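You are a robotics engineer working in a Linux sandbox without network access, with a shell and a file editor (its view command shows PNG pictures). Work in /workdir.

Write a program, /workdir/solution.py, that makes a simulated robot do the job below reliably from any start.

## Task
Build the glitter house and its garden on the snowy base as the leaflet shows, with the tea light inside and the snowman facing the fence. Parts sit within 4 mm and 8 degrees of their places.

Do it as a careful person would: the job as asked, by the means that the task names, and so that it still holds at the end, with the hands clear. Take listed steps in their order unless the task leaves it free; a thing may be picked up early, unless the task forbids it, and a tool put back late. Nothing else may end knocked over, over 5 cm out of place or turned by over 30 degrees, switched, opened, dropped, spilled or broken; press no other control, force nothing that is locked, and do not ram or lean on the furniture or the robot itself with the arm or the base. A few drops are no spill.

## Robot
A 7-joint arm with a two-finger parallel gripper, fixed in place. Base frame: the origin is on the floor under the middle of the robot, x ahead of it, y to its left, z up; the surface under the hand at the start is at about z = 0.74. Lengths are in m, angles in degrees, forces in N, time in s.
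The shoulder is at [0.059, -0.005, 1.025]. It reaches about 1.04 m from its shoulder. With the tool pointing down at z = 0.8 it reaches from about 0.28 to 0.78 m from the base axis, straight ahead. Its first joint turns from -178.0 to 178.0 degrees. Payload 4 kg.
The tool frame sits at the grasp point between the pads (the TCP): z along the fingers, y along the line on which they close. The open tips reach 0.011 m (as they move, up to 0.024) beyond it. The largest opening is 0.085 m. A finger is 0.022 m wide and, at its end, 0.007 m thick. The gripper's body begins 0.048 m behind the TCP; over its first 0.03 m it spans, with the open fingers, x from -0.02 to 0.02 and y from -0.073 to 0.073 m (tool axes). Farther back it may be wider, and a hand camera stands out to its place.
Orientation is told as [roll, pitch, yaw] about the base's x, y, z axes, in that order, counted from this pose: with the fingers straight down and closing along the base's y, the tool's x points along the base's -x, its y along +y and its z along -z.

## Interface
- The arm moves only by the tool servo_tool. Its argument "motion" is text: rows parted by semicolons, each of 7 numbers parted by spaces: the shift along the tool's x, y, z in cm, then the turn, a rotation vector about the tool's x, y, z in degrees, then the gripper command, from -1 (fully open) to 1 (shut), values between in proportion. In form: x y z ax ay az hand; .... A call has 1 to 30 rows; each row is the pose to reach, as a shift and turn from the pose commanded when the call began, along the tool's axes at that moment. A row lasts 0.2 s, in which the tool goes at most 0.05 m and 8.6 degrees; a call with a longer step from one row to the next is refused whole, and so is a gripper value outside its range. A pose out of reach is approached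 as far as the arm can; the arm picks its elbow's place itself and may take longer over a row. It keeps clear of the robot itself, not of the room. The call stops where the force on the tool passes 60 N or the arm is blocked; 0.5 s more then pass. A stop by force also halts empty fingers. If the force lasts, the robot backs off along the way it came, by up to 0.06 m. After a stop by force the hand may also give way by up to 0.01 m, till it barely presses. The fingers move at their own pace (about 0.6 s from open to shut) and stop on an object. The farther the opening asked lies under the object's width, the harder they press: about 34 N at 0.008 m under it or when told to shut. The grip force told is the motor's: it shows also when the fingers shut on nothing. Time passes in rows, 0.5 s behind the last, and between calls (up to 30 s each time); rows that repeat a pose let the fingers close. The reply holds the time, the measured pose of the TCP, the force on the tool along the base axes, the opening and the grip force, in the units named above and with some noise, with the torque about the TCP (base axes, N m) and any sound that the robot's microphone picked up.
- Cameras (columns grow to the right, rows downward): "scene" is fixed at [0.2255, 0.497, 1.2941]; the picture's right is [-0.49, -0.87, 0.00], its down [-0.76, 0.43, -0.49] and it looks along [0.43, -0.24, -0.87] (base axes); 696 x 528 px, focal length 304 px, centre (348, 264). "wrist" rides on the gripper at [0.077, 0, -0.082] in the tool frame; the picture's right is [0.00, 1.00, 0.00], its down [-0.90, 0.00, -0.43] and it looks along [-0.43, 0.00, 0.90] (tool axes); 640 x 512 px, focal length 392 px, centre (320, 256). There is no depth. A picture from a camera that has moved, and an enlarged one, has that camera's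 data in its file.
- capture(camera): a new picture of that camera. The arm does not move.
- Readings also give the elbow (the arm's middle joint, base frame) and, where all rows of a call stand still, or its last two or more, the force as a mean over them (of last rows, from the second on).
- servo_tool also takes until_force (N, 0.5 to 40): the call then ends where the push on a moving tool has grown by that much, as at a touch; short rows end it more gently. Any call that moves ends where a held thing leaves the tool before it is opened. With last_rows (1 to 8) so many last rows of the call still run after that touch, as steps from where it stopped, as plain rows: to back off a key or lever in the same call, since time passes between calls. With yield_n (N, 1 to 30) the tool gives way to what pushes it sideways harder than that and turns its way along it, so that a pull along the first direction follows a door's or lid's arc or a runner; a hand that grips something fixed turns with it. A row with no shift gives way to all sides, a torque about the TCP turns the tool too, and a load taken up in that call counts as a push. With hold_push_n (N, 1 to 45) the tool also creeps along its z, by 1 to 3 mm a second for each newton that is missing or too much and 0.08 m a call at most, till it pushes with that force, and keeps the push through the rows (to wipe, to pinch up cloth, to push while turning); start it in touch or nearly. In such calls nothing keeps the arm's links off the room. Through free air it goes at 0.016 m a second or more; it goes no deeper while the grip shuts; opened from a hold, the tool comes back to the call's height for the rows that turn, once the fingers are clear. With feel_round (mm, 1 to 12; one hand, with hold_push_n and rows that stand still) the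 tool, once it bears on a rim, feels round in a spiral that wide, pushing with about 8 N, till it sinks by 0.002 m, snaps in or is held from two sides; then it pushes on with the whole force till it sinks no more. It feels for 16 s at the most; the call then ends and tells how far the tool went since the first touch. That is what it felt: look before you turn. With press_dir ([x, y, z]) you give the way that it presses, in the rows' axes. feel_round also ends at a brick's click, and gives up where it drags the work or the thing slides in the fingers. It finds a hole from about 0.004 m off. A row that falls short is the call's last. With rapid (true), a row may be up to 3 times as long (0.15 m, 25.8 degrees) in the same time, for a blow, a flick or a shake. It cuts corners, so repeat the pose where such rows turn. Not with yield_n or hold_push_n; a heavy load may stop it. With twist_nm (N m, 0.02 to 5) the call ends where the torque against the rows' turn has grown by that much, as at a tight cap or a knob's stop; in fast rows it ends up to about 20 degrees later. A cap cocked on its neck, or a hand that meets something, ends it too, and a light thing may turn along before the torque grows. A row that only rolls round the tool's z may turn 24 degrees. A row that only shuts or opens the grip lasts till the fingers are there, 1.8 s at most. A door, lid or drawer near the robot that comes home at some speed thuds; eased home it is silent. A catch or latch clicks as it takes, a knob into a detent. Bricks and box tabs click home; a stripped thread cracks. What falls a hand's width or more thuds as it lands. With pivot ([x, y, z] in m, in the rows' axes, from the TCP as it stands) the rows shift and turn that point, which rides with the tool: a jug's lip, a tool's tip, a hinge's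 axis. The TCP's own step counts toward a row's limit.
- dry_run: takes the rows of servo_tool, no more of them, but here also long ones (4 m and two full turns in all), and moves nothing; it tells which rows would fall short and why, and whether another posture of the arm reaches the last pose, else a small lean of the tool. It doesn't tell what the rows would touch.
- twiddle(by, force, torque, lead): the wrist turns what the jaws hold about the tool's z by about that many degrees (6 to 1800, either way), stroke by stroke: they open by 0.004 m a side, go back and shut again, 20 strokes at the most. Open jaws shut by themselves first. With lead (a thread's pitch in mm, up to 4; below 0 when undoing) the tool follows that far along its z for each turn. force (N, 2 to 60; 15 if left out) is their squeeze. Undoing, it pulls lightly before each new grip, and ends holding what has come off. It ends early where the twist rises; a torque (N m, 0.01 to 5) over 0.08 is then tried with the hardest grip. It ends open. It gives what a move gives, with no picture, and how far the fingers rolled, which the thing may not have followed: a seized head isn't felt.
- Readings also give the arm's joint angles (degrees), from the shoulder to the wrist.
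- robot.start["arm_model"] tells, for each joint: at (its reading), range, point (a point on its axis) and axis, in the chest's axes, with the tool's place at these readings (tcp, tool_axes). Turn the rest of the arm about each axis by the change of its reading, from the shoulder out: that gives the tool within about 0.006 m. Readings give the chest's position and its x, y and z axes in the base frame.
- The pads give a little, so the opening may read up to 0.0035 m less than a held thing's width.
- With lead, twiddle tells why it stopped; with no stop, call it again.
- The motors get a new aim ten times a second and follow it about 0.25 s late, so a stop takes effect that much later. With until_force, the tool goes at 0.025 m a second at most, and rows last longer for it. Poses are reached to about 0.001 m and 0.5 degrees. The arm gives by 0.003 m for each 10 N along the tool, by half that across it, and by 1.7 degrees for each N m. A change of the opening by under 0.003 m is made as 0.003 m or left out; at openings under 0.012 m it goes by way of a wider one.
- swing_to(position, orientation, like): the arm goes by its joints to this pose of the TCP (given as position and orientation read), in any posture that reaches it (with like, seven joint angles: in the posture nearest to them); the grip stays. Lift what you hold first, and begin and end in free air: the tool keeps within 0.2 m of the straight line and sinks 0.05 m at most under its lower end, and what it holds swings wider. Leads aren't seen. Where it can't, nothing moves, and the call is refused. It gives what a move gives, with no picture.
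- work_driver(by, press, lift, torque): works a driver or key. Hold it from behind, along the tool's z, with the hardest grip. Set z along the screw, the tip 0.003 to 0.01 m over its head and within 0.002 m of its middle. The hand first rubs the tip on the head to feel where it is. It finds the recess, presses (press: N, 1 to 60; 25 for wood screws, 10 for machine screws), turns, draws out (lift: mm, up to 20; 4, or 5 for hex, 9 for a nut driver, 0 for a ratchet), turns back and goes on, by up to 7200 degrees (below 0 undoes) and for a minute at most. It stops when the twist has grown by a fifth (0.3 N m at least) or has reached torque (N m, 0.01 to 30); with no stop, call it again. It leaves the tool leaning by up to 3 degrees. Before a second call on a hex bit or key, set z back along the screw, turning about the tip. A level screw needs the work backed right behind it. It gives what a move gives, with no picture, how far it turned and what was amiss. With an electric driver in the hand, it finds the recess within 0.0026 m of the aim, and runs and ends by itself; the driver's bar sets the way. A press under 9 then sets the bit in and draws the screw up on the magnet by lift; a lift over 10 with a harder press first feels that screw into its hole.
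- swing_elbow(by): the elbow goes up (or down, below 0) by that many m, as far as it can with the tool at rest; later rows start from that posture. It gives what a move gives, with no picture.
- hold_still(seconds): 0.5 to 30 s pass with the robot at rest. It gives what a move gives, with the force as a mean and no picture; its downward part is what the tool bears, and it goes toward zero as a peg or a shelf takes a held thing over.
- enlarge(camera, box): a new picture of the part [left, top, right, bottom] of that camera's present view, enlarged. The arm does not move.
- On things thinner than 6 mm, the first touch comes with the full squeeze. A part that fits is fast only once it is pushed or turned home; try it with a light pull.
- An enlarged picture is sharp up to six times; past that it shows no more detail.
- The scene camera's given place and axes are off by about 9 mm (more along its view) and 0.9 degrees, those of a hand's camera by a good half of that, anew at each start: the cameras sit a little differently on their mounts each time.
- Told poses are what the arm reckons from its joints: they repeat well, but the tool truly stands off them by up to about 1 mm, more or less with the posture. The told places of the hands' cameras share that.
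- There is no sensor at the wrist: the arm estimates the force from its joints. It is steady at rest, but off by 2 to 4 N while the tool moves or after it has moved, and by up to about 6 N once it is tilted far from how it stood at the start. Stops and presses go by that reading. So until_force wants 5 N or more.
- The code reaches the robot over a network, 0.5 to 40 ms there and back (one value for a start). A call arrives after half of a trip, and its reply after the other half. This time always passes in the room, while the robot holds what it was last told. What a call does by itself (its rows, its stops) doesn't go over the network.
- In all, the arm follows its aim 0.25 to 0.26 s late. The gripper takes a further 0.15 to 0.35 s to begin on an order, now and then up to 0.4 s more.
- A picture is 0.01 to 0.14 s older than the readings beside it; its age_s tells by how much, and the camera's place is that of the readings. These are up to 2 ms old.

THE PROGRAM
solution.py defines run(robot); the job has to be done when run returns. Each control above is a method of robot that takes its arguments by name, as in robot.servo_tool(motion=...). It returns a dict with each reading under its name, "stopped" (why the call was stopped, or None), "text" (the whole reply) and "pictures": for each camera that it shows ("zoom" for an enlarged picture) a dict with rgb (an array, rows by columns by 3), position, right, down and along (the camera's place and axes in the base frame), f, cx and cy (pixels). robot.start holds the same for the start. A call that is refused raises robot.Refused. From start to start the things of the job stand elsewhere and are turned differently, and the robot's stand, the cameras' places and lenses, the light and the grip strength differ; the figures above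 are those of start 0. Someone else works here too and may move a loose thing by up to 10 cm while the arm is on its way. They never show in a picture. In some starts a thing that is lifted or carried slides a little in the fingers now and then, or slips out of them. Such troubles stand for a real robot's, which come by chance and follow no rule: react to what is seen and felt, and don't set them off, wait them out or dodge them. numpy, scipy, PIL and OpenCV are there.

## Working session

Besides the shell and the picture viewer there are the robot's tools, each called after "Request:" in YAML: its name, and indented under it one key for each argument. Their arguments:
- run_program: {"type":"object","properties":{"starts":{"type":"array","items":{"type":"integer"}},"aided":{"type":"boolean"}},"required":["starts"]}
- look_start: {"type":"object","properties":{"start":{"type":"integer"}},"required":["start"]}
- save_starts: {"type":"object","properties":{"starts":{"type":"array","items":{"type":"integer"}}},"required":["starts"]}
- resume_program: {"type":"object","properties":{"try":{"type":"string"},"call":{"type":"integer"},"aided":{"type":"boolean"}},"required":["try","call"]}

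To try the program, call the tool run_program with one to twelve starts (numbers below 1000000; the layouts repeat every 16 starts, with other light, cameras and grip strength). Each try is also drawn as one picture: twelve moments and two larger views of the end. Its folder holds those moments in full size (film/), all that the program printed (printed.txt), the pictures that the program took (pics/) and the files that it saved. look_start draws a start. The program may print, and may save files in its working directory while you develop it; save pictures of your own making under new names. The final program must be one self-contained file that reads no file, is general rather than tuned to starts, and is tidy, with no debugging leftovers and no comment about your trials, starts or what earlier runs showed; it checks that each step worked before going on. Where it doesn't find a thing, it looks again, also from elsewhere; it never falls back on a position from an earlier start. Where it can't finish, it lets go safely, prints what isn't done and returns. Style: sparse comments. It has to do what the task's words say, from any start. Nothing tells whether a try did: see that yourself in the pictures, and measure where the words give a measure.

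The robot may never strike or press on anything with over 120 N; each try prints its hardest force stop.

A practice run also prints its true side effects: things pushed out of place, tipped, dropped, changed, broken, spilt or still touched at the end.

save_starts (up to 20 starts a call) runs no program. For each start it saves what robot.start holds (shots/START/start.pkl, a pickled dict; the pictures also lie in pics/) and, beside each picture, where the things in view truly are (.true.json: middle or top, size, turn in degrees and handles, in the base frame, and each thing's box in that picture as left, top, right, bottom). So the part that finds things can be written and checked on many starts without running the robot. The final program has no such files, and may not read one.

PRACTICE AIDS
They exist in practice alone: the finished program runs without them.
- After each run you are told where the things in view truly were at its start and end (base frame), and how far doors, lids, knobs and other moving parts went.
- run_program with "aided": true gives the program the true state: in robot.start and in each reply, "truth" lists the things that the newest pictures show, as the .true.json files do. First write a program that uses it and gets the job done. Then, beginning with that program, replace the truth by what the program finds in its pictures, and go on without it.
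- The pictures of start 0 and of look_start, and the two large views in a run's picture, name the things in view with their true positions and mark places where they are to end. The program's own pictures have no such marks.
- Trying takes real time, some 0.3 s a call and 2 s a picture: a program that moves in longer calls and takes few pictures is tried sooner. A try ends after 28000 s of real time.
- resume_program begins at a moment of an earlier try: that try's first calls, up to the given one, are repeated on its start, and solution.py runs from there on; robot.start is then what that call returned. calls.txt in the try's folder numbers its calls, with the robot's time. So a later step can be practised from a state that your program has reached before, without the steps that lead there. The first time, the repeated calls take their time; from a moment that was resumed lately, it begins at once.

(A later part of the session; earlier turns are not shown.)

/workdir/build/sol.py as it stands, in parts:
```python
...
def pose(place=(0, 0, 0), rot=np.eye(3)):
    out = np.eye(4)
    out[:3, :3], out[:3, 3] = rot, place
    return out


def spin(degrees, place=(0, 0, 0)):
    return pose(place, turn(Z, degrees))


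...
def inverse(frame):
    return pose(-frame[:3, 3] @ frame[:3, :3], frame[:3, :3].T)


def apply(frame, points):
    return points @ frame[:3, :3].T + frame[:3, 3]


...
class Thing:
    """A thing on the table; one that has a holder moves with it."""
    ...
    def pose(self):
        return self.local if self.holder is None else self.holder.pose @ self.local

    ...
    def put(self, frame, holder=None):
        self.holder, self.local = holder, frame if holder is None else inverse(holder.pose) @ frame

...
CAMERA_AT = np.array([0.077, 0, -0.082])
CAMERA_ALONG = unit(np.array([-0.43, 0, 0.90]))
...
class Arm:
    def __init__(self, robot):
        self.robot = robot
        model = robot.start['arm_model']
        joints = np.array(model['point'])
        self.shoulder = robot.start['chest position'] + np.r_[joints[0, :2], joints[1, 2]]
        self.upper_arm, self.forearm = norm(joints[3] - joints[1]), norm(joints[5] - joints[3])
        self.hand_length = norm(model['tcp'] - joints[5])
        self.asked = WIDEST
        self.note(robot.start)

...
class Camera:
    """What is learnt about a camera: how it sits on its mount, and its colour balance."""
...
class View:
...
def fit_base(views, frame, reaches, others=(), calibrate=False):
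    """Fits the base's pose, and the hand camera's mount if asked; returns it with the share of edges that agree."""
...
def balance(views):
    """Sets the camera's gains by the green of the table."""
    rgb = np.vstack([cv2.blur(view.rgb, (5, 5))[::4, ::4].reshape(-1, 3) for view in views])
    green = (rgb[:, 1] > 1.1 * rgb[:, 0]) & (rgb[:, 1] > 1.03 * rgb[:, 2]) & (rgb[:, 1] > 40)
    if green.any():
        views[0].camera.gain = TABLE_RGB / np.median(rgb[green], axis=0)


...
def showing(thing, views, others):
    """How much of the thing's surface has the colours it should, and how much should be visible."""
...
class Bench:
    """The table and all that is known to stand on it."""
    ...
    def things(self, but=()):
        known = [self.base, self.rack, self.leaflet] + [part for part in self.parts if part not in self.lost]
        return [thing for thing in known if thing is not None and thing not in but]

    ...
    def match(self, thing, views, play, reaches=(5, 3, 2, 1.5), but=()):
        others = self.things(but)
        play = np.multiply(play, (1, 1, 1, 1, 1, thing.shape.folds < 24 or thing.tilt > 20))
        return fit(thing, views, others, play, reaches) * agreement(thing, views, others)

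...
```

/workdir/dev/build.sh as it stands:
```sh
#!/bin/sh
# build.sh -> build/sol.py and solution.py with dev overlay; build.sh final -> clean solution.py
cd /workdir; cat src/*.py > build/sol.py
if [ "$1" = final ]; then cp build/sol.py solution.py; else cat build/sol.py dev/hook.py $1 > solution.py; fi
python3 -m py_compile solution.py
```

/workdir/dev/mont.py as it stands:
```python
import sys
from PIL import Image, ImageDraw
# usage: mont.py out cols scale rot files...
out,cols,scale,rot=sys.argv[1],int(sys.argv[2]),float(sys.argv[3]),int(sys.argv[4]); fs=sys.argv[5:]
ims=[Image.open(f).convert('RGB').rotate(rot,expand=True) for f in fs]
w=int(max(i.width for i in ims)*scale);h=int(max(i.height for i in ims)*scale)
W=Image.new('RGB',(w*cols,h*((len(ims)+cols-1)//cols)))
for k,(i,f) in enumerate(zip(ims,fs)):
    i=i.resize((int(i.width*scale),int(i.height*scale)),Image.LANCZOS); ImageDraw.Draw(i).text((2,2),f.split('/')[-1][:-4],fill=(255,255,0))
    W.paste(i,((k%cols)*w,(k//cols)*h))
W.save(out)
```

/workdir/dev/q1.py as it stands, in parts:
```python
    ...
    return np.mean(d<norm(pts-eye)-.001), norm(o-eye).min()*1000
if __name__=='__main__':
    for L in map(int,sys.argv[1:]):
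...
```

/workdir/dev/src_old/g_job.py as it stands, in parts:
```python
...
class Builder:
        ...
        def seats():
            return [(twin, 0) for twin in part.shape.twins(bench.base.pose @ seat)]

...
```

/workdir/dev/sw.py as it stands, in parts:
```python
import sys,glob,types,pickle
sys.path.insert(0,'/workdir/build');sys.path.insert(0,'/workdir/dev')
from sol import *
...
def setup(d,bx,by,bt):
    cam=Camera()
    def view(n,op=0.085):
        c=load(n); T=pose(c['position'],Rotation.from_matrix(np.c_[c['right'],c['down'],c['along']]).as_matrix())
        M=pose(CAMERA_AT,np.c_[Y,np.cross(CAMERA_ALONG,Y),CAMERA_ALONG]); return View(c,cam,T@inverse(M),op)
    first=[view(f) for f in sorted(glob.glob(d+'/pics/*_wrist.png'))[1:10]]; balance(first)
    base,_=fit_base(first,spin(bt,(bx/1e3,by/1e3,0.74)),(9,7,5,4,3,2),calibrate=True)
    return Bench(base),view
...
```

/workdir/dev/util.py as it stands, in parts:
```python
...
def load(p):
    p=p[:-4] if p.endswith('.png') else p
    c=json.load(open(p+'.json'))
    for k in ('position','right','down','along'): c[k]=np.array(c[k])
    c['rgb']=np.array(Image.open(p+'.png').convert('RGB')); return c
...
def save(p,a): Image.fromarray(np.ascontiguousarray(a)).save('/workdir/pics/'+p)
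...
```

View /workdir/pics/s339.png

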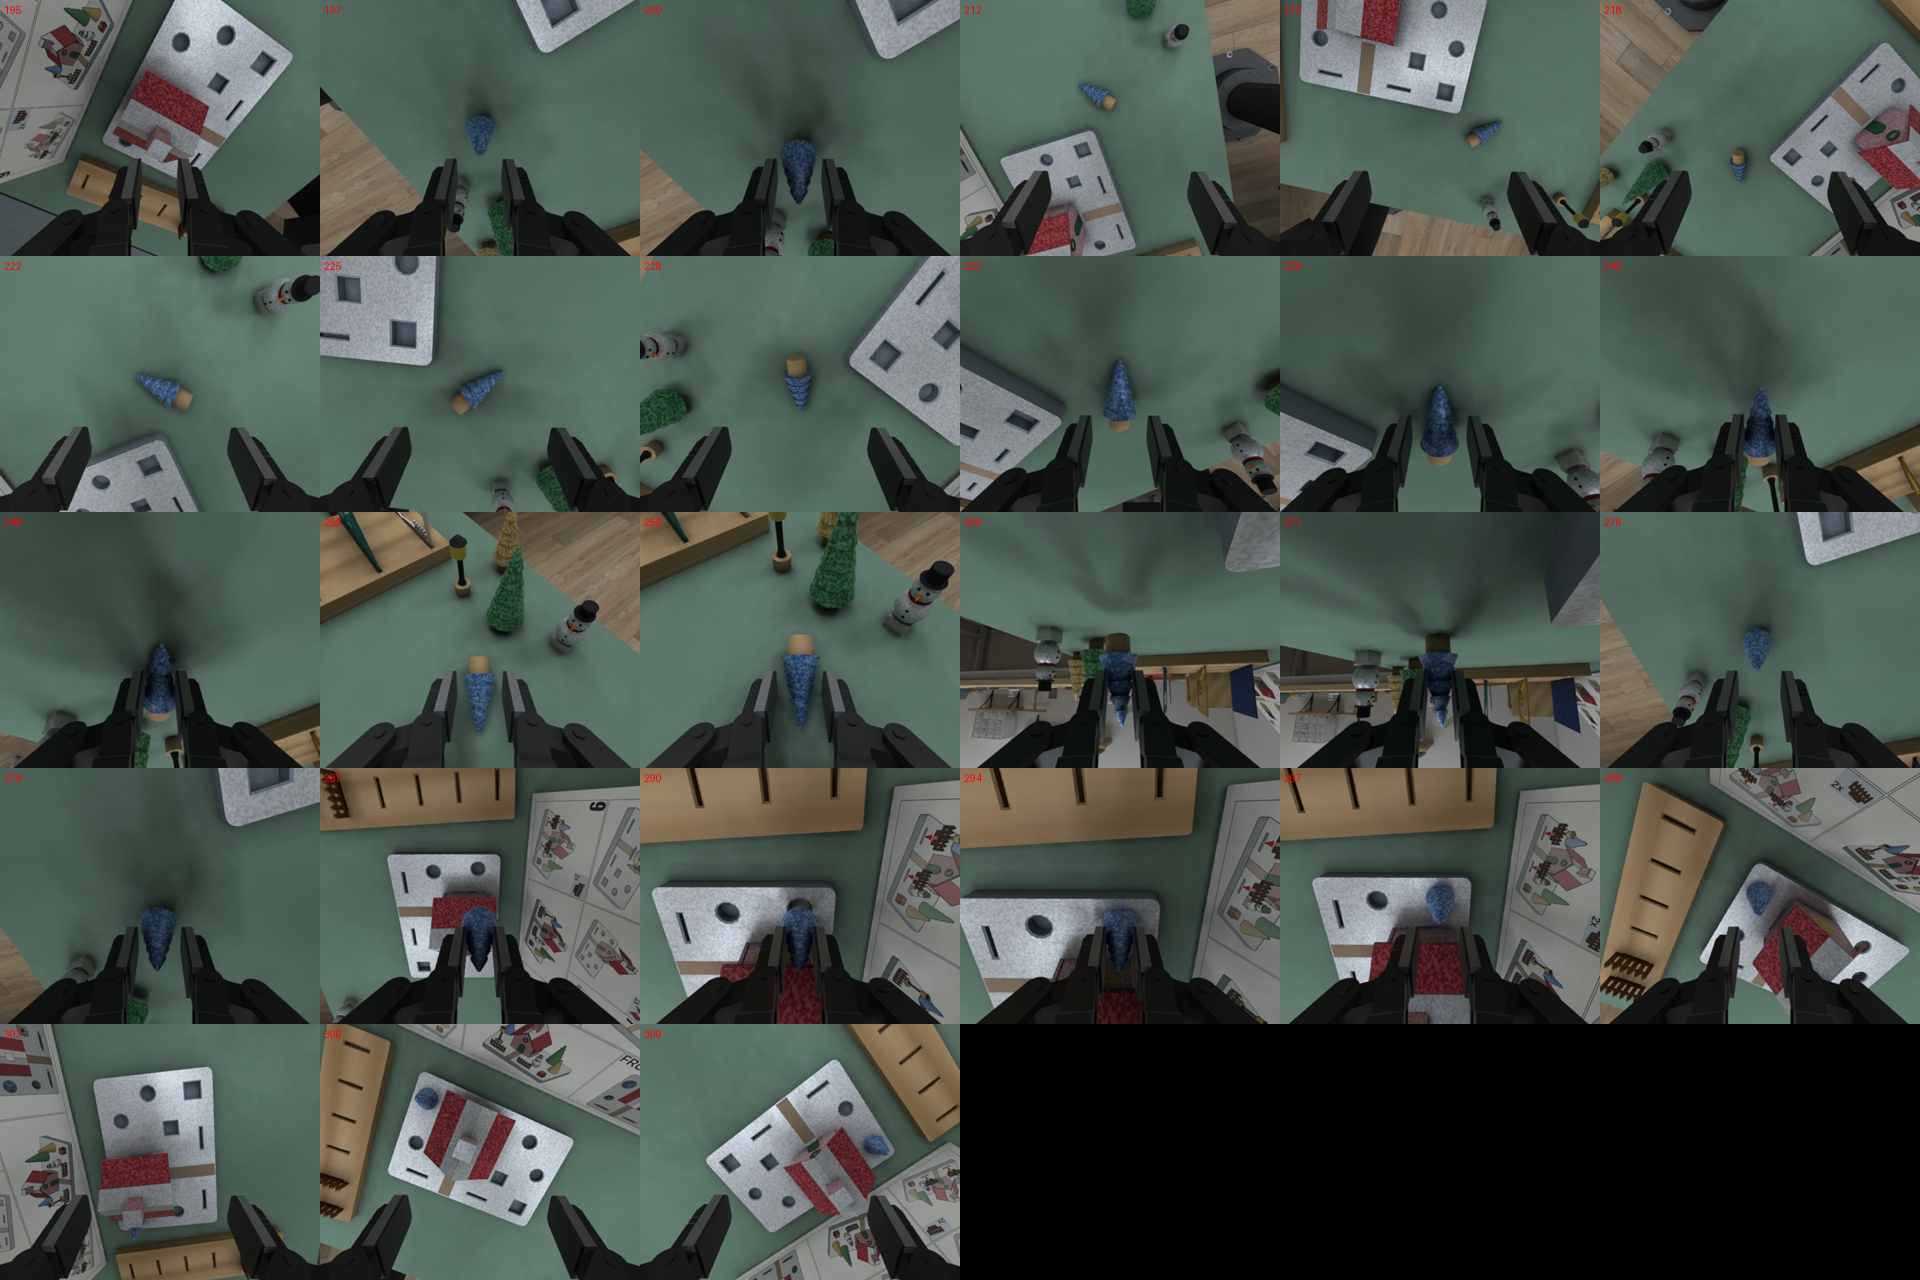

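```bash
cd /workdir && cat > dev/lean3.py <<'E'
import sys,glob
sys.path.insert(0,'/workdir/build');sys.path.insert(0,'/workdir/dev')
from sol import *
from util import load
def setup(d,bx,by,bt):
    cam=Camera()
    def view(n,op=0.03):
        c=load(n); T=pose(c['position'],Rotation.from_matrix(np.c_[c['right'],c['down'],c['along']]).as_matrix())
        M=pose(CAMERA_AT,np.c_[Y,np.cross(CAMERA_ALONG,Y),CAMERA_ALONG]); return View(c,cam,T@inverse(M),op)
    first=[view(f,.085) for f in sorted(glob.glob(d+'/pics/*_wrist.png'))[1:10]]; balance(first)
    base,_=fit_base(first,spin(bt,(bx/1e3,by/1e3,0.74)),(9,7,5,4,3,2),calibrate=True)
    return Bench(base),view
if __name__=='__main__':
    d=sys.argv[1]; b,view=setup(d,*map(float,sys.argv[2:5])); lo,roof_on=int(sys.argv[5]),int(sys.argv[6]); B0=b.base.pose
    for p in b.parts[:5]: p.put(b.seats[p][0].pose,b.base); b.lost.discard(p)
    for f in sorted(glob.glob(d+'/pics/*_wrist.png')):
        n=int(f.split('/')[-1][:3])
        if n<lo: continue
        if n>=roof_on: p=b.parts[5]; p.put(b.seats[p][0].pose,b.base); b.lost.discard(p)
        v=view(f); fr,sh=fit_base([v],b.base.pose,(4,3,2,2),b.things([b.base]))
        if sh<.45: continue
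        b.base.put(fr); o=''
        for p in (b.parts[4],b.parts[1],b.parts[5]):
            if p in b.lost: continue
            t=Thing(p.name,p.shape,p.pose); cnt=showing(t,[v],b.things([p]))[1]
            q=b.match(t,[v],(2,2,.5,3,3,.7) if p.shape.panel else (3,3,1,1,1,2),(8,6,4,3,2,2),but=[p])
            e=(apply(inverse(b.base.pose),t.middle)-apply(inverse(b.base.pose),p.middle))*1e3
            o+=' | %s n%4d q%.2f d %5.1f %5.1f tilt %.1f'%(p.name[:4],cnt,q,e[0],e[1],t.tilt) if cnt>60 else ' | '+' '*40
        print(n,'base',((inverse(B0)@fr)[:2,3]*1e3).round(1),o)
E
python3 - <<'E'
from PIL import Image, ImageDraw
import glob
fs=sorted(glob.glob('/workdir/runs/039_start349/pics/*_wrist.png'))
sel=[f for f in fs if 125<=int(f.split('/')[-1][:3])<=235]
W,H=320,256;cols=6
rows=(len(sel)+cols-1)//cols
im=Image.new('RGB',(cols*W,rows*H))
for k,f in enumerate(sel):
    p=Image.open(f).convert('RGB').resize((W,H))
    ImageDraw.Draw(p).text((4,4),f.split('/')[-1][:3],fill=(255,0,0))
    im.paste(p,((k%cols)*W,(k//cols)*H))
im.save('/workdir/pics/s349.png');print(len(sel))
E
```

```text
28
```

View /workdir/pics/s349.png

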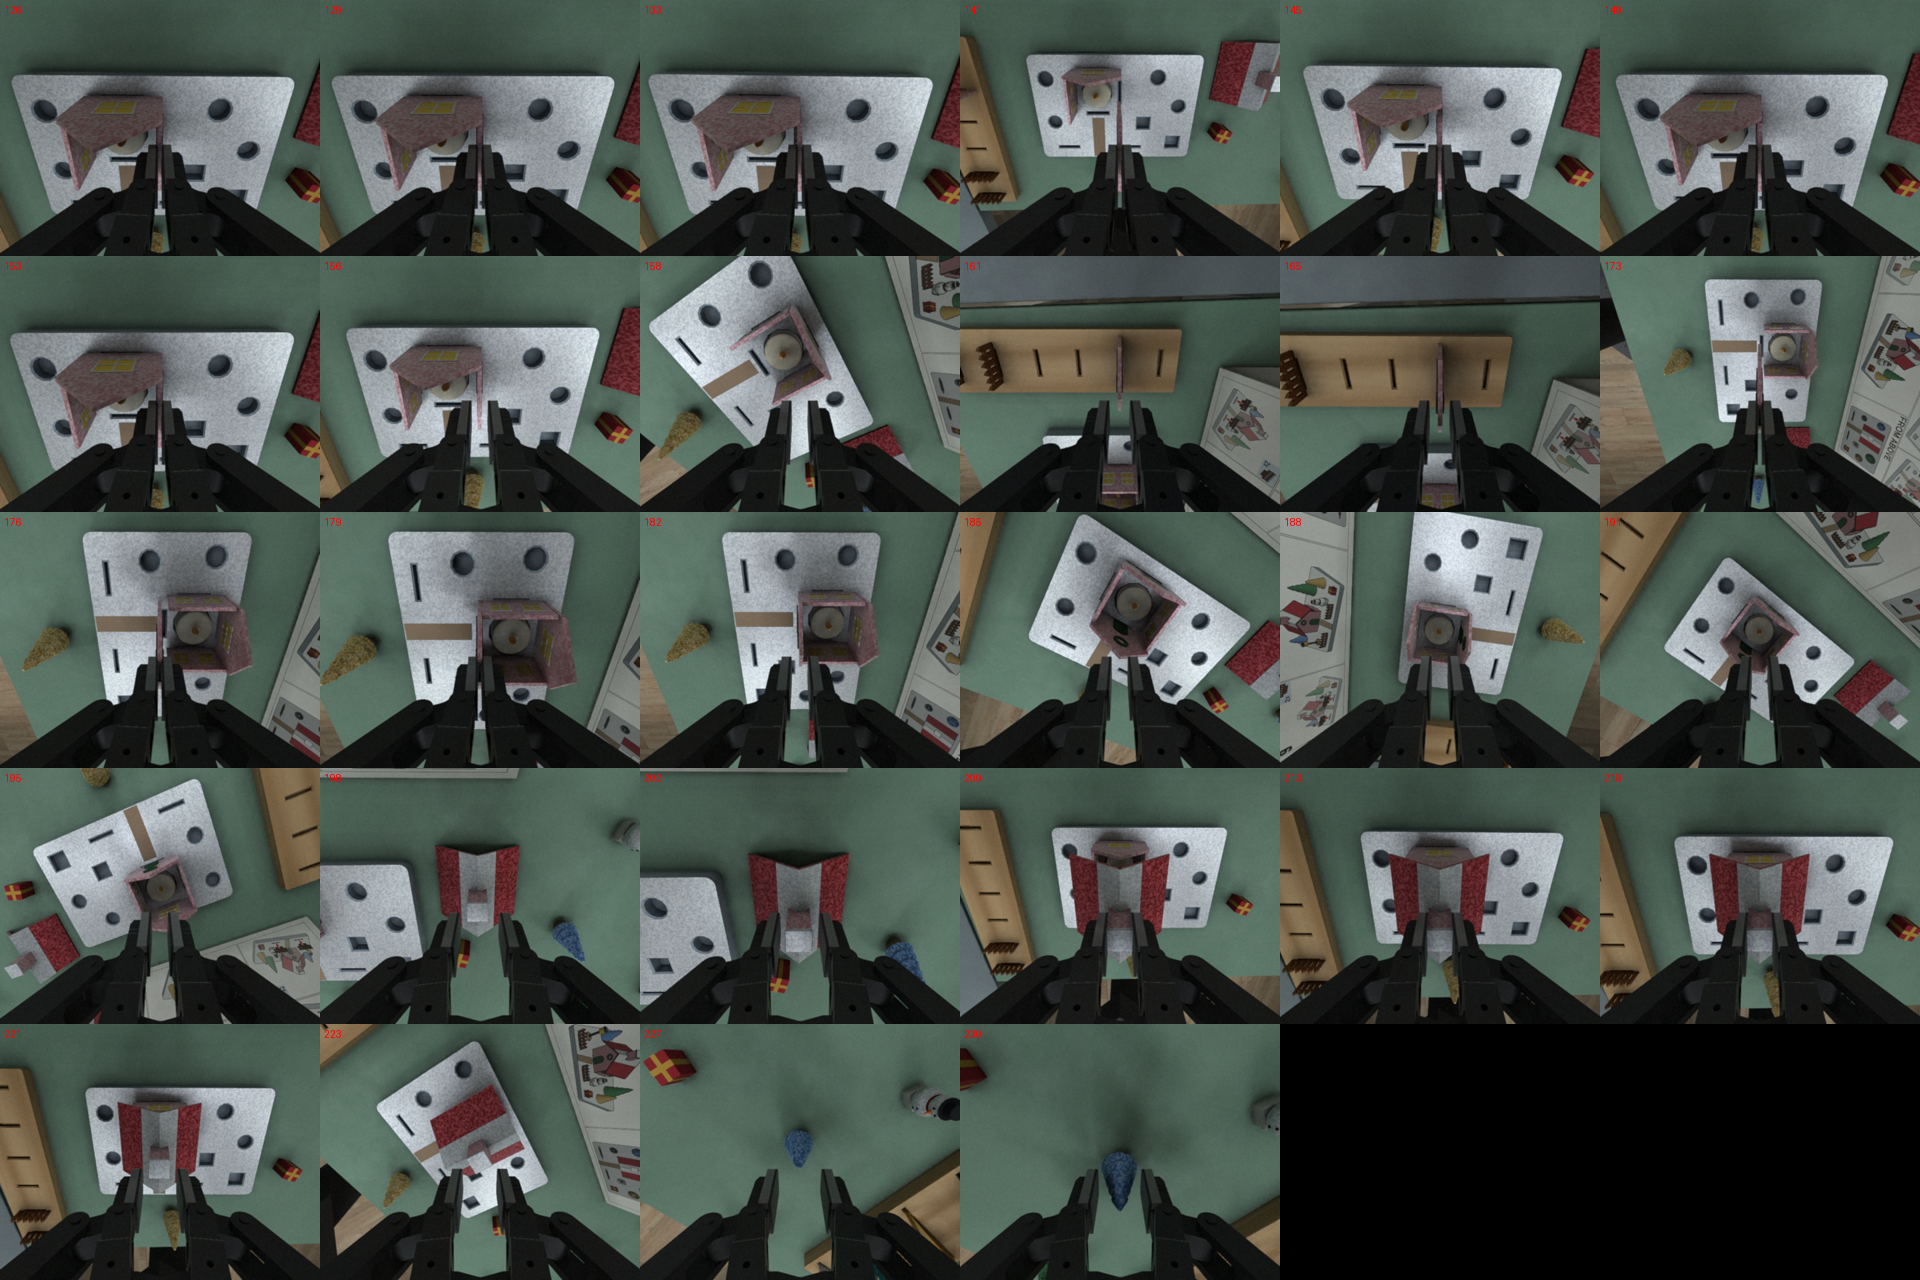

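```bash
cd /workdir && python3 dev/lean3.py runs/039_start349 418 423 -47 182 221
```

```text
182 base [1.3 0.8]  |                                          | wind n 202 q0.72 d   0.2   0.1 tilt 0.5
185 base [1.1 0.9]  | door n 237 q0.73 d  -0.2   1.1 tilt 0.7 |                                         
188 base [1.6 0.8]  | door n 109 q0.58 d  -0.6   0.9 tilt 0.8 |                                         
191 base [1.2 0.6]  | door n 195 q0.44 d  -0.3   1.1 tilt 0.8 |                                         
195 base [1.  0.8]  | door n  74 q0.54 d  -0.2   0.3 tilt 1.5 | wind n 210 q0.43 d   0.4   0.0 tilt 0.7
198 base [1.  1.4]  |                                          |                                         
202 base [0.8 1.2]  |                                          |                                         
209 base [1.1 0.6]  | door n 290 q0.03 d   4.0  -0.9 tilt 4.3 | wind n 163 q0.82 d   0.3   0.3 tilt 0.3
213 base [1.3 1. ]  | door n 284 q0.02 d  -0.1   2.0 tilt 4.4 | wind n 182 q0.78 d   0.2   1.5 tilt 1.7
218 base [1.3 1. ]  | door n 266 q0.06 d   0.1  -7.3 tilt 4.1 | wind n 202 q0.32 d   0.3   0.5 tilt 0.6
221 base [1.1 0.8]  |                                          | wind n  75 q0.79 d   0.3   0.3 tilt 0.4 | roof n 750 q0.85 d   0.1   0.3 tilt 0.6
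223 base [1.6 0.7]  |                                          |                                          | roof n 822 q0.88 d   0.4   0.4 tilt 0.1
236 base [1.4 0.7]  |                                          |                                          | roof n 621 q0.22 d   0.7   0.6 tilt 0.1
241 base [1.1 1.2]  |                                          |                                          | roof n 248 q0.53 d   4.6  -0.2 tilt 1.2
244 base [0.8 1.2]  |                                          |                                          | roof n 135 q0.40 d  -0.1   0.0 tilt 0.1
247 base [1.3 1. ]  |                                          |                                          | roof n 370 q0.80 d  -0.4   0.8 tilt 0.7
249 base [1.2 1.3]  |                                          | wind n 119 q0.77 d   0.5  -0.2 tilt 0.9 | roof n 282 q0.80 d   0.7   0.2 tilt 0.3
251 base [1.6 0.9]  | door n 137 q0.73 d  -0.0  -0.2 tilt 0.8 |                                          |                                         
255 base [1.5 0.9]  |                                          |                                          |                                         
261 base [1.1 1. ]  |                                          |                                          | roof n 491 q0.19 d  -0.3   0.5 tilt 0.1
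265 base [1.2 1.3]  |                                          |                                          | roof n 146 q0.75 d   0.4   0.9 tilt 0.2
270 base [1.4 1.4]  |                                          |                                          |                                         
273 base [1.2 1.1]  |                                          |                                          | roof n 366 q0.82 d   1.1   0.6 tilt 0.6
275 base [0.9 1. ]  |                                          |                                          | roof n 584 q0.85 d  -0.3   0.5 tilt 0.6
289 base [0.8 0.9]  |                                          |                                          | roof n 539 q0.20 d  -0.0   0.5 tilt 0.1
292 base [1.4 1. ]  |                                          |                                          | roof n 192 q0.56 d   0.7   0.2 tilt 0.3
295 base [1.3 1.2]  |                                          |                                          | roof n 111 q0.61 d   0.4   0.3 tilt 0.1
299 base [1. 1.]  |                                          |                                          | roof n 342 q0.93 d   0.2   0.7 tilt 0.2
301 base [1.1 0.9]  |                                          | wind n  60 q0.71 d   1.0   0.4 tilt 0.5 | roof n 290 q0.91 d   0.1   0.6 tilt 0.1
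303 base [1.1 1.3]  |                                          |                                          |                                         
306 base [1.2 1.4]  |                                          |                                          |                                         
311 base [0.9 0.7]  |                                          |                                          | roof n 631 q0.85 d  -0.5   0.7 tilt 0.3
316 base [0.9 1.1]  |                                          |                                          |                                         
319 base [0.7 1.5]  |                                          |                                          |                                         
322 base [0.8 1. ]  |                                          |                                          | roof n 110 q0.84 d   0.4   1.0 tilt 0.1
324 base [1.1 0.8]  |                                          |                                          | roof n 313 q0.84 d   1.9   0.9 tilt 0.7
338 base [1.  1.2]  |                                          |                                          | roof n 499 q0.10 d   0.1   0.7 tilt 0.5
341 base [1.2 1.2]  |                                          |                                          | roof n 156 q0.49 d  -8.9   4.1 tilt 0.7
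345 base [1.4 1.2]  |                                          |                                          | roof n  68 q0.60 d   0.6   1.3 tilt 0.2
348 base [1.3 1.1]  |                                          |                                          | roof n 349 q0.78 d   0.5   0.5 tilt 0.6
351 base [1.1 1.2]  |                                          |                                          | roof n 470 q0.95 d   0.6   0.8 tilt 0.4
364 base [1.6 1.1]  |                                          |                                          | roof n 922 q0.94 d   0.3   0.9 tilt 0.2
368 base [1.8 1.4]  |                                          |                                          | roof n 773 q0.94 d   0.3   0.7 tilt 0.0
371 base [1.9 1.4]  |                                          |                                          | roof n 668 q0.89 d   0.1  -0.2 tilt 0.1
374 base [1.7 1.1]  |                                          |                                          | roof n 828 q0.95 d   0.2   0.2 tilt 0.2
376 base [1.1 1.1]  |                                          |                                          | roof n 737 q0.91 d   0.0  -0.0 tilt 0.1
378 base [1.  1.4]  |                                          |                                          |                                         
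389 base [1.  0.7]  |                                          |                                          | roof n 607 q0.90 d   0.1   0.2 tilt 0.2
393 base [1.3 1.1]  |                                          |                                          | roof n 319 q0.83 d  -0.2   0.0 tilt 0.3
397 base [1.  1.2]  |                                          |                                          | roof n 256 q0.00 d   0.0   0.0 tilt 0.0
400 base [1.2 0.9]  |                                          |                                          | roof n 369 q0.83 d  -0.1   0.2 tilt 0.3
402 base [1. 1.]  |                                          |                                          | roof n 652 q0.86 d   0.3   0.0 tilt 0.4
416 base [1.1 0.9]  | door n  80 q0.51 d  -0.6  -3.4 tilt 4.1 |                                          | roof n 830 q0.88 d   0.1   0.4 tilt 0.1
420 base [1.  1.3]  | door n 222 q0.76 d  -0.5  -3.7 tilt 4.7 |                                          | roof n 184 q0.83 d   0.1  -0.2 tilt 0.2
424 base [1.1 1. ]  | door n 264 q0.45 d  -0.5   0.4 tilt 2.6 |                                          |                                         
427 base [1.3 1.1]  | door n 166 q0.73 d  -0.6  -3.8 tilt 4.7 |                                          | roof n 413 q0.89 d  -0.0  -0.0 tilt 0.1
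429 base [1.2 1.1]  |                                          |                                          | roof n 429 q0.93 d   0.0   0.2 tilt 0.2
432 base [1.5 0.9]  |                                          |                                          | roof n 626 q0.93 d  -0.2   0.3 tilt 0.6
436 base [1.1 0.6]  |                                          |                                          | roof n 888 q0.91 d  -0.0  -0.1 tilt 0.2
439 base [1.2 1.1]  | door n 104 q0.61 d  -0.3  -3.6 tilt 4.4 |                                          | roof n 579 q0.85 d   0.1   0.2 tilt 0.1
```

```bash
cd /workdir && python3 dev/mont.py pics/s349b.png 3 1 0 runs/039_start349/pics/{351,364,368,371,374,376,393,397,400,416,420,427}_wrist.png; cat dev/tip.py; sed -n 310,350p runs/039_start349/calls.txt | tr '\n' ';'
```

```text
# tips a gable over in its slot before straighten(), and stops once the roof is on
_wrap(Bench,'lean',lambda s,o,t,p,*a:_p(f'   lean {p.name} {o:.1f} q {_Q[0]:.2f}',_err(_B[0],p)))
_wrap(Builder,'nudge',lambda s,o,t,p,*a:_p(f'   nudged {p.name} #{s.robot.n}',_err(s,p)))
_str=Builder.straighten
def _tip(s):
    k=int(s.robot.start['pictures']['wrist']['rgb'].astype(int).sum())%4; a=s.arm
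    for g,way in [(1,1),(4,-1)]:
        g=s.bench.parts[g]; h=s.planner.straddle(g); _p('PINCH',_f(h[:3,3]*1000,0),_f(h[:3,2],2)); t=g.pose@h; a.asked=.026
        s.travel(t,way_out(t),over=g.holder); s.descend(t); a.fingers(.012); s.feel(shifted(t,s.bench.base.pose[:3,1]*way*.009),.002); a.fingers(.022); s.withdraw(); _p('TIPPED',g.name)
    _str(s); _SKIP.extend(s.bench.parts[6:])
Builder.straighten=_tip
310 506.0 s capture;311 509.2 s servo_tool;312 509.2 s capture;313 514.4 s servo_tool;314 515.5 s servo_tool;315 515.5 s capture;316 516.4 s servo_tool;317 517.1 s servo_tool;318 519.2 s servo_tool;319 519.2 s capture;320 519.9 s servo_tool;321 521.6 s servo_tool;322 523.5 s servo_tool;323 528.3 s servo_tool;324 532.0 s servo_tool;325 532.0 s capture;326 532.9 s servo_tool;327 537.9 s servo_tool;328 537.9 s capture;329 538.8 s servo_tool;330 541.7 s servo_tool;331 541.7 s capture;332 543.5 s servo_tool;333 545.1 s servo_tool;334 545.1 s capture;335 548.3 s servo_tool;336 548.3 s capture;337 553.3 s servo_tool;338 553.3 s capture;339 554.1 s servo_tool;340 554.8 s servo_tool;341 556.7 s servo_tool;342 556.7 s capture;343 557.5 s servo_tool;344 559.2 s servo_tool;345 560.9 s servo_tool;346 565.6 s servo_tool;347 566.5 s servo_tool;348 566.5 s capture;349 567.4 s servo_tool;350 568.1 s servo_tool;
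```

View /workdir/pics/s349b.png

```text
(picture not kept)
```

```bash
cd /workdir && tail -3 runs/039_start349/calls.txt && cat > solution.py <<'E'
import numpy as np


def run(robot):
    seen = {}
    for reply in (robot.start, robot.capture(camera='wrist'), robot.capture(camera='scene')):
        for thing in reply.get('truth', []):
            seen[thing['name']] = thing
    for name in ('snowy base', 'door gable', 'window gable', 'red roof'):
        print(name, {k: v for k, v in seen.get(name, {}).items() if k != 'box'})
E
```

```text
396 640.1 s capture
397 641.9 s servo_tool
398 644.3 s servo_tool
```

Request:
resume_program:
  try: "039_start349"
  call: 398
  aided: true

```text
start 349: the program ran to its end; ended at 644 s after 2 calls; force stops 0; side effects: none; picture: runs/040_start349/film.png
truly, at the start (base frame, m): snowy base middle [0.418, 0.423, 0.749], turned -47.0 degrees; picket fence middle [0.158, 0.476, 0.765], turned -47.0 degrees; picket fence middle [0.192, 0.507, 0.765], turned -47.0 degrees; low wall middle [0.225, 0.539, 0.774], turned -47.0 degrees; low wall middle [0.259, 0.57, 0.774], turned -47.0 degrees; door gable middle [0.292, 0.602, 0.792], turned -47.0 degrees; window gable middle [0.326, 0.633, 0.792], turned -47.0 degrees; battery tea light middle [0.518, 0.196, 0.76], turned -73.0 degrees; green tree middle [0.54, 0.087, 0.785], turned 2.0 degrees; gold tree middle [0.325, 0.339, 0.777], turned -97.0 degrees; blue tree middle [0.606, 0.215, 0.77], turned 85.0 degrees; snowman figure middle [0.715, 0.257, 0.77], turned -67.0 degrees; model lamp post middle [0.774, 0.34, 0.775], turned 147.0 degrees; tiny present middle [0.502, 0.284, 0.754], turned 26.0 degrees; red roof middle [0.58, 0.328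, 0.774], turned -47.0 degrees; wall stand middle [0.242, 0.554, 0.749], turned -47.0 degrees
truly, at the end (base frame, m): snowy base middle [0.42, 0.423, 0.749], turned -47.0 degrees; picket fence middle [0.393, 0.368, 0.765], turned -47.0 degrees; picket fence middle [0.328, 0.435, 0.765], turned -47.0 degrees; low wall middle [0.402, 0.482, 0.774], turned -137.0 degrees; door gable middle [0.398, 0.438, 0.792], turned -47.0 degrees; green tree middle [0.493, 0.416, 0.791], turned 30.0 degrees; gold tree middle [0.486, 0.365, 0.783], turned -144.0 degrees; blue tree middle [0.39, 0.521, 0.776], turned 128.0 degrees; snowman figure middle [0.434, 0.382, 0.776], turned -49.0 degrees; model lamp post middle [0.348, 0.476, 0.781], turned 101.0 degrees; tiny present middle [0.442, 0.327, 0.76], turned 43.0 degrees; red roof middle [0.423, 0.46, 0.83], turned -47.0 degrees; glitter house leaflet middle [0.602, 0.588, 0.873], turned -47.0 degrees; wall stand middle [0.242, 0.555, 0.749], turned -47.0 degrees
snowy base {'name': 'snowy base', 'centre': [0.42, 0.423, 0.749], 'size': [0.224, 0.152, 0.018], 'yaw': -47.0, 'tilt': 0, 'foot_top_z': [0.74, 0.758]}
door gable {'name': 'door gable', 'centre': [0.398, 0.438, 0.792], 'size': [0.064, 0.006, 0.091], 'yaw': -47.0, 'tilt': 5, 'foot_top_z': [0.747, 0.838]}
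window gable {'name': 'window gable', 'centre': [0.444, 0.48, 0.793], 'size': [0.064, 0.003, 0.091], 'yaw': -47.0, 'tilt': 1, 'foot_top_z': [0.747, 0.838]}
red roof {'name': 'red roof', 'centre': [0.423, 0.46, 0.83], 'size': [0.084, 0.078, 0.068], 'yaw': -47.0, 'tilt': 0, 'foot_top_z': [0.796, 0.864]}
```

```bash
cd /workdir && dev/build.sh final && cmp solution.py dev/final_4.py && md5sum solution.py
```

```text
a5381b6190854f60a03284f69b6be270  solution.py
```

```bash
cd /workdir && cmp solution.py dev/final_4.py && cmp solution.py runs/039_start349/solution.py && md5sum solution.py && wc -l solution.py && ls runs | tail -8
```

```text
a5381b6190854f60a03284f69b6be270  solution.py
2170 solution.py
038_start335
039_start336
039_start337
039_start339
039_start347
039_start349
039_start350
040_start349
```

Request:
run_program:
  starts: [338,341,343,345,346,351]

```text
start 338: the program ran to its end; ended at 618 s after 376 calls; force stops 0; side effects: none; picture: runs/041_start338/film.png
truly, at the start (base frame, m): snowy base middle [0.472, 0.418, 0.749], turned 140.0 degrees; picket fence middle [0.218, 0.471, 0.765], turned -45.0 degrees; picket fence middle [0.251, 0.504, 0.765], turned -45.0 degrees; low wall middle [0.283, 0.537, 0.774], turned -45.0 degrees; low wall middle [0.315, 0.569, 0.774], turned -45.0 degrees; door gable middle [0.348, 0.602, 0.792], turned -45.0 degrees; window gable middle [0.38, 0.635, 0.792], turned -45.0 degrees; battery tea light middle [0.34, 0.297, 0.76], turned -68.0 degrees; green tree middle [0.613, 0.334, 0.785], turned -9.0 degrees; gold tree middle [0.427, 0.285, 0.777], turned 113.0 degrees; blue tree middle [0.503, 0.14, 0.77], turned -19.0 degrees; snowman figure middle [0.438, 0.228, 0.77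], turned 130.0 degrees; model lamp post middle [0.538, 0.2, 0.775], turned 115.0 degrees; tiny present middle [0.26, 0.407, 0.754], turned -23.0 degrees; red roof middle [0.753, 0.297, 0.774], turned -63.0 degrees; wall stand middle [0.299, 0.553, 0.749], turned -45.0 degrees
truly, at the end (base frame, m): snowy base middle [0.473, 0.418, 0.749], turned 140.0 degrees; picket fence middle [0.493, 0.476, 0.765], turned 140.0 degrees; picket fence middle [0.565, 0.416, 0.765], turned -40.0 degrees; low wall middle [0.451, 0.4, 0.774], turned -130.0 degrees; green tree middle [0.399, 0.416, 0.791], turned -65.0 degrees; gold tree middle [0.4, 0.467, 0.783], turned 149.0 degrees; blue tree middle [0.514, 0.324, 0.776], turned 1.0 degrees; snowman figure middle [0.454, 0.457, 0.776], turned 139.0 degrees; model lamp post middle [0.551, 0.373, 0.781], turned 136.0 degrees; tiny present middle [0.439, 0.511, 0.76], turned 50.0 degrees; red roof middle [0.475, 0.381, 0.83], turned -40.0 degrees; glitter house leaflet middle [0.617, 0.61, 0.873], turned -44.0 degrees; wall stand middle [0.3, 0.553, 0.749], turned -44.0 degrees
The house and its garden are built.

start 341: the program ran to its end; ended at 613 s after 375 calls; force stops 0; side effects: none; picture: runs/041_start341/film.png
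truly, at the start (base frame, m): snowy base middle [0.479, 0.466, 0.749], turned -44.0 degrees; picket fence middle [0.237, 0.511, 0.765], turned -49.0 degrees; picket fence middle [0.271, 0.542, 0.765], turned -49.0 degrees; low wall middle [0.306, 0.572, 0.774], turned -49.0 degrees; low wall middle [0.341, 0.602, 0.774], turned -49.0 degrees; door gable middle [0.375, 0.633, 0.792], turned -49.0 degrees; window gable middle [0.41, 0.663, 0.792], turned -49.0 degrees; battery tea light middle [0.541, 0.305, 0.76], turned 130.0 degrees; green tree middle [0.516, 0.24, 0.785], turned 63.0 degrees; gold tree middle [0.429, 0.31, 0.777], turned 31.0 degrees; blue tree middle [0.751, 0.28, 0.77], turned 170.0 degrees; snowman figure middle [0.336, 0.411, 0.77], turned 123.0 degrees; model lamp post middle [0.621, 0.274, 0.775], turned 98.0 degrees; tiny present middle [0.596, 0.088, 0.754], turned 55.0 degrees; red roof middle [0.681, 0.359, 0.774], turned 34.0 degrees; wall stand middle [0.323, 0.587, 0.749], turned -49.0 degrees
truly, at the end (base frame, m): snowy base middle [0.479, 0.466, 0.749], turned -44.0 degrees; picket fence middle [0.455, 0.409, 0.765], turned -44.0 degrees; picket fence middle [0.387, 0.474, 0.765], turned -44.0 degrees; low wall middle [0.459, 0.525, 0.774], turned -134.0 degrees; door gable middle [0.46, 0.481, 0.792], turned -44.0 degrees; green tree middle [0.553, 0.461, 0.791], turned 80.0 degrees; gold tree middle [0.548, 0.41, 0.783], turned -13.0 degrees; blue tree middle [0.445, 0.563, 0.776], turned 141.0 degrees; snowman figure middle [0.496, 0.425, 0.776], turned -46.0 degrees; model lamp post middle [0.405, 0.515, 0.781], turned 55.0 degrees; tiny present middle [0.507, 0.37, 0.76], turned 136.0 degrees; red roof middle [0.481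, 0.503, 0.83], turned 136.0 degrees; glitter house leaflet middle [0.667, 0.625, 0.873], turned -45.0 degrees; wall stand middle [0.323, 0.586, 0.749], turned -49.0 degrees
The house and its garden are built.

start 343: the program ran to its end; ended at 620 s after 376 calls; force stops 0; side effects: none; picture: runs/041_start343/film.png
truly, at the start (base frame, m): snowy base middle [0.435, 0.452, 0.749], turned -30.0 degrees; picket fence middle [0.151, 0.533, 0.765], turned -58.0 degrees; picket fence middle [0.19, 0.558, 0.765], turned -58.0 degrees; low wall middle [0.229, 0.582, 0.774], turned -58.0 degrees; low wall middle [0.268, 0.606, 0.774], turned -58.0 degrees; door gable middle [0.307, 0.631, 0.792], turned -58.0 degrees; window gable middle [0.346, 0.655, 0.792], turned -58.0 degrees; battery tea light middle [0.363, 0.262, 0.76], turned -88.0 degrees; green tree middle [0.614, 0.378, 0.785], turned 36.0 degrees; gold tree middle [0.496, 0.154, 0.777], turned -83.0 degrees; blue tree middle [0.654, 0.311, 0.77], turned 34.0 degrees; snowman figure middle [0.53, 0.242, 0.77], turned -48.0 degrees; model lamp post middle [0.571, 0.111, 0.775], turned 8.0 degrees; tiny present middle [0.483, 0.272, 0.754], turned -14.0 degrees; red roof middle [0.744, 0.368, 0.774], turned 141.0 degrees; white snowman panel middle [0.639, 0.031, 0.793], turned -45.0 degrees
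truly, at the end (base frame, m): snowy base middle [0.434, 0.452, 0.749], turned -30.0 degrees; picket fence middle [0.425, 0.391, 0.765], turned -30.0 degrees; picket fence middle [0.343, 0.438, 0.765], turned -30.0 degrees; low wall middle [0.401, 0.505, 0.774], turned -120.0 degrees; door gable middle [0.412, 0.463, 0.793], turned -31.0 degrees; green tree middle [0.507, 0.465, 0.791], turned 51.0 degrees; gold tree middle [0.515, 0.415, 0.783], turned -113.0 degrees; blue tree middle [0.378, 0.539, 0.776], turned 64.0 degrees; snowman figure middle [0.46, 0.416, 0.776], turned -32.0 degrees; model lamp post middle [0.35, 0.483, 0.781], turned -158.0 degrees; tiny present middle [0.483, 0.366, 0.76], turned 60.0 degrees; red roof middle [0.427, 0.489, 0.83], turned 149.0 degrees; glitter house leaflet middle [0.586, 0.63, 0.873], turned -46.0 degrees; wall stand middle [0.25, 0.595, 0.749], turned -58.0 degrees
The house and its garden are built.

start 345: the program ran to its end; ended at 629 s after 376 calls; force stops 0; side effects: none; picture: runs/041_start345/film.png
truly, at the start (base frame, m): snowy base middle [0.584, 0.163, 0.749], turned -2.0 degrees; picket fence middle [0.479, 0.326, 0.765], turned -80.0 degrees; picket fence middle [0.524, 0.334, 0.765], turned -80.0 degrees; low wall middle [0.569, 0.342, 0.774], turned -80.0 degrees; low wall middle [0.615, 0.351, 0.774], turned -80.0 degrees; door gable middle [0.66, 0.359, 0.792], turned -80.0 degrees; window gable middle [0.705, 0.367, 0.792], turned -80.0 degrees; battery tea light middle [0.564, -0.141, 0.76], turned -1.0 degrees; green tree middle [0.525, -0.206, 0.785], turned -41.0 degrees; gold tree middle [0.555, -0.027, 0.777], turned 115.0 degrees; blue tree middle [0.653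, -0.212, 0.77], turned -36.0 degrees; snowman figure middle [0.654, -0.128, 0.77], turned -36.0 degrees; model lamp post middle [0.659, -0.033, 0.775], turned 170.0 degrees; tiny present middle [0.44, -0.211, 0.754], turned 52.0 degrees; red roof middle [0.752, -0.162, 0.774], turned -77.0 degrees; wall stand middle [0.592, 0.346, 0.749], turned -80.0 degrees
truly, at the end (base frame, m): snowy base middle [0.585, 0.162, 0.749], turned -2.0 degrees; picket fence middle [0.604, 0.103, 0.765], turned 177.0 degrees; picket fence middle [0.51, 0.107, 0.765], turned 178.0 degrees; door gable middle [0.56, 0.161, 0.792], turned -3.0 degrees; green tree middle [0.643, 0.208, 0.791], turned 17.0 degrees; gold tree middle [0.673, 0.166, 0.783], turned 128.0 degrees; blue tree middle [0.495, 0.212, 0.776], turned 36.0 degrees; snowman figure middle [0.624, 0.143, 0.776], turned -4.0 degrees; model lamp post middle [0.496, 0.149, 0.781], turned -162.0 degrees; tiny present middle [0.669, 0.108, 0.76], turned -2.0 degrees; red roof middle [0.561, 0.191, 0.83], turned 177.0 degrees; wall stand middle [0.592, 0.346, 0.749], turned -80.0 degrees; glitter house leaflet middle [0.854, 0.143, 0.873], turned -91.0 degrees
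The house and its garden are built.

start 346: the program ran to its end; ended at 611 s after 374 calls; force stops 0; side effects: none; picture: runs/041_start346/film.png
truly, at the start (base frame, m): snowy base middle [0.334, 0.512, 0.749], turned -43.0 degrees; picket fence middle [0.071, 0.598, 0.765], turned -48.0 degrees; picket fence middle [0.105, 0.628, 0.765], turned -48.0 degrees; low wall middle [0.139, 0.659, 0.774], turned -48.0 degrees; low wall middle [0.174, 0.69, 0.774], turned -48.0 degrees; door gable middle [0.208, 0.721, 0.792], turned -48.0 degrees; window gable middle [0.242, 0.751, 0.792], turned -48.0 degrees; battery tea light middle [0.505, 0.442, 0.76], turned -121.0 degrees; green tree middle [0.45, 0.37, 0.785], turned -168.0 degrees; gold tree middle [0.461, 0.545, 0.777], turned -136.0 degrees; blue tree middle [0.275, 0.383, 0.77], turned 150.0 degrees; snowman figure middle [0.32, 0.343, 0.77], turned 108.0 degrees; model lamp post middle [0.256, 0.327, 0.775], turned -47.0 degrees; tiny present middle [0.486, 0.214, 0.754], turned -110.0 degrees; red roof middle [0.653, 0.46, 0.774], turned 124.0 degrees; wall stand middle [0.156, 0.674, 0.749], turned -48.0 degrees
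truly, at the end (base frame, m): snowy base middle [0.332, 0.511, 0.749], turned -43.0 degrees; picket fence middle [0.308, 0.454, 0.765], turned -44.0 degrees; picket fence middle [0.239, 0.518, 0.765], turned 137.0 degrees; low wall middle [0.355, 0.527, 0.774], turned -133.0 degrees; door gable middle [0.312, 0.526, 0.792], turned -43.0 degrees; green tree middle [0.406, 0.507, 0.791], turned -151.0 degrees; gold tree middle [0.402, 0.456, 0.783], turned -180.0 degrees; blue tree middle [0.297, 0.608, 0.776], turned 167.0 degrees; snowman figure middle [0.349, 0.47, 0.776], turned -44.0 degrees; model lamp post middle [0.258, 0.56, 0.781], turned -90.0 degrees; tiny present middle [0.36, 0.415, 0.76], turned 137.0 degrees; red roof middle [0.333, 0.549, 0.83], turned 137.0 degrees; glitter house leaflet middle [0.495, 0.707, 0.873], turned -42.0 degrees; wall stand middle [0.156, 0.674, 0.749], turned -48.0 degrees
The house and its garden are built.

start 351: the program ran to its end; ended at 698 s after 407 calls; force stops 0; side effects: none; picture: runs/041_start351/film.png
truly, at the start (base frame, m): snowy base middle [0.561, 0.477, 0.749], turned -38.0 degrees; picket fence middle [0.291, 0.518, 0.765], turned -46.0 degrees; picket fence middle [0.324, 0.55, 0.765], turned -46.0 degrees; low wall middle [0.357, 0.582, 0.774], turned -46.0 degrees; low wall middle [0.39, 0.614, 0.774], turned -46.0 degrees; door gable middle [0.423, 0.646, 0.792], turned -46.0 degrees; window gable middle [0.456, 0.677, 0.792], turned -46.0 degrees; battery tea light middle [0.591, 0.276, 0.76], turned 132.0 degrees; green tree middle [0.745, 0.387, 0.785], turned -78.0 degrees; gold tree middle [0.678, 0.321, 0.777], turned 82.0 degrees; blue tree middle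 [0.667, 0.242, 0.77], turned -151.0 degrees; snowman figure middle [0.479, 0.272, 0.77], turned 15.0 degrees; model lamp post middle [0.431, 0.433, 0.775], turned 118.0 degrees; tiny present middle [0.469, 0.345, 0.754], turned 153.0 degrees; red roof middle [0.628, 0.146, 0.774], turned 61.0 degrees; wall stand middle [0.373, 0.598, 0.749], turned -46.0 degrees
truly, at the end (base frame, m): snowy base middle [0.561, 0.477, 0.749], turned -38.0 degrees; picket fence middle [0.543, 0.417, 0.765], turned -38.0 degrees; picket fence middle [0.469, 0.475, 0.765], turned -38.0 degrees; door gable middle [0.54, 0.491, 0.792], turned -38.0 degrees; green tree middle [0.635, 0.48, 0.791], turned -26.0 degrees; gold tree middle [0.635, 0.428, 0.783], turned 104.0 degrees; blue tree middle [0.517, 0.57, 0.776], turned -144.0 degrees; snowman figure middle [0.581, 0.438, 0.776], turned -40.0 degrees; model lamp post middle [0.482, 0.518, 0.781], turned 80.0 degrees; tiny present middle [0.598, 0.384, 0.76], turned 142.0 degrees; red roof middle [0.559, 0.514, 0.83], turned 142.0 degrees; glitter house leaflet middle [0.717, 0.633, 0.873], turned -48.0 degrees; wall stand middle [0.372, 0.597, 0.749], turned -46.0 degrees
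fence: it slipped out of the fingers
The house and its garden are built.
```

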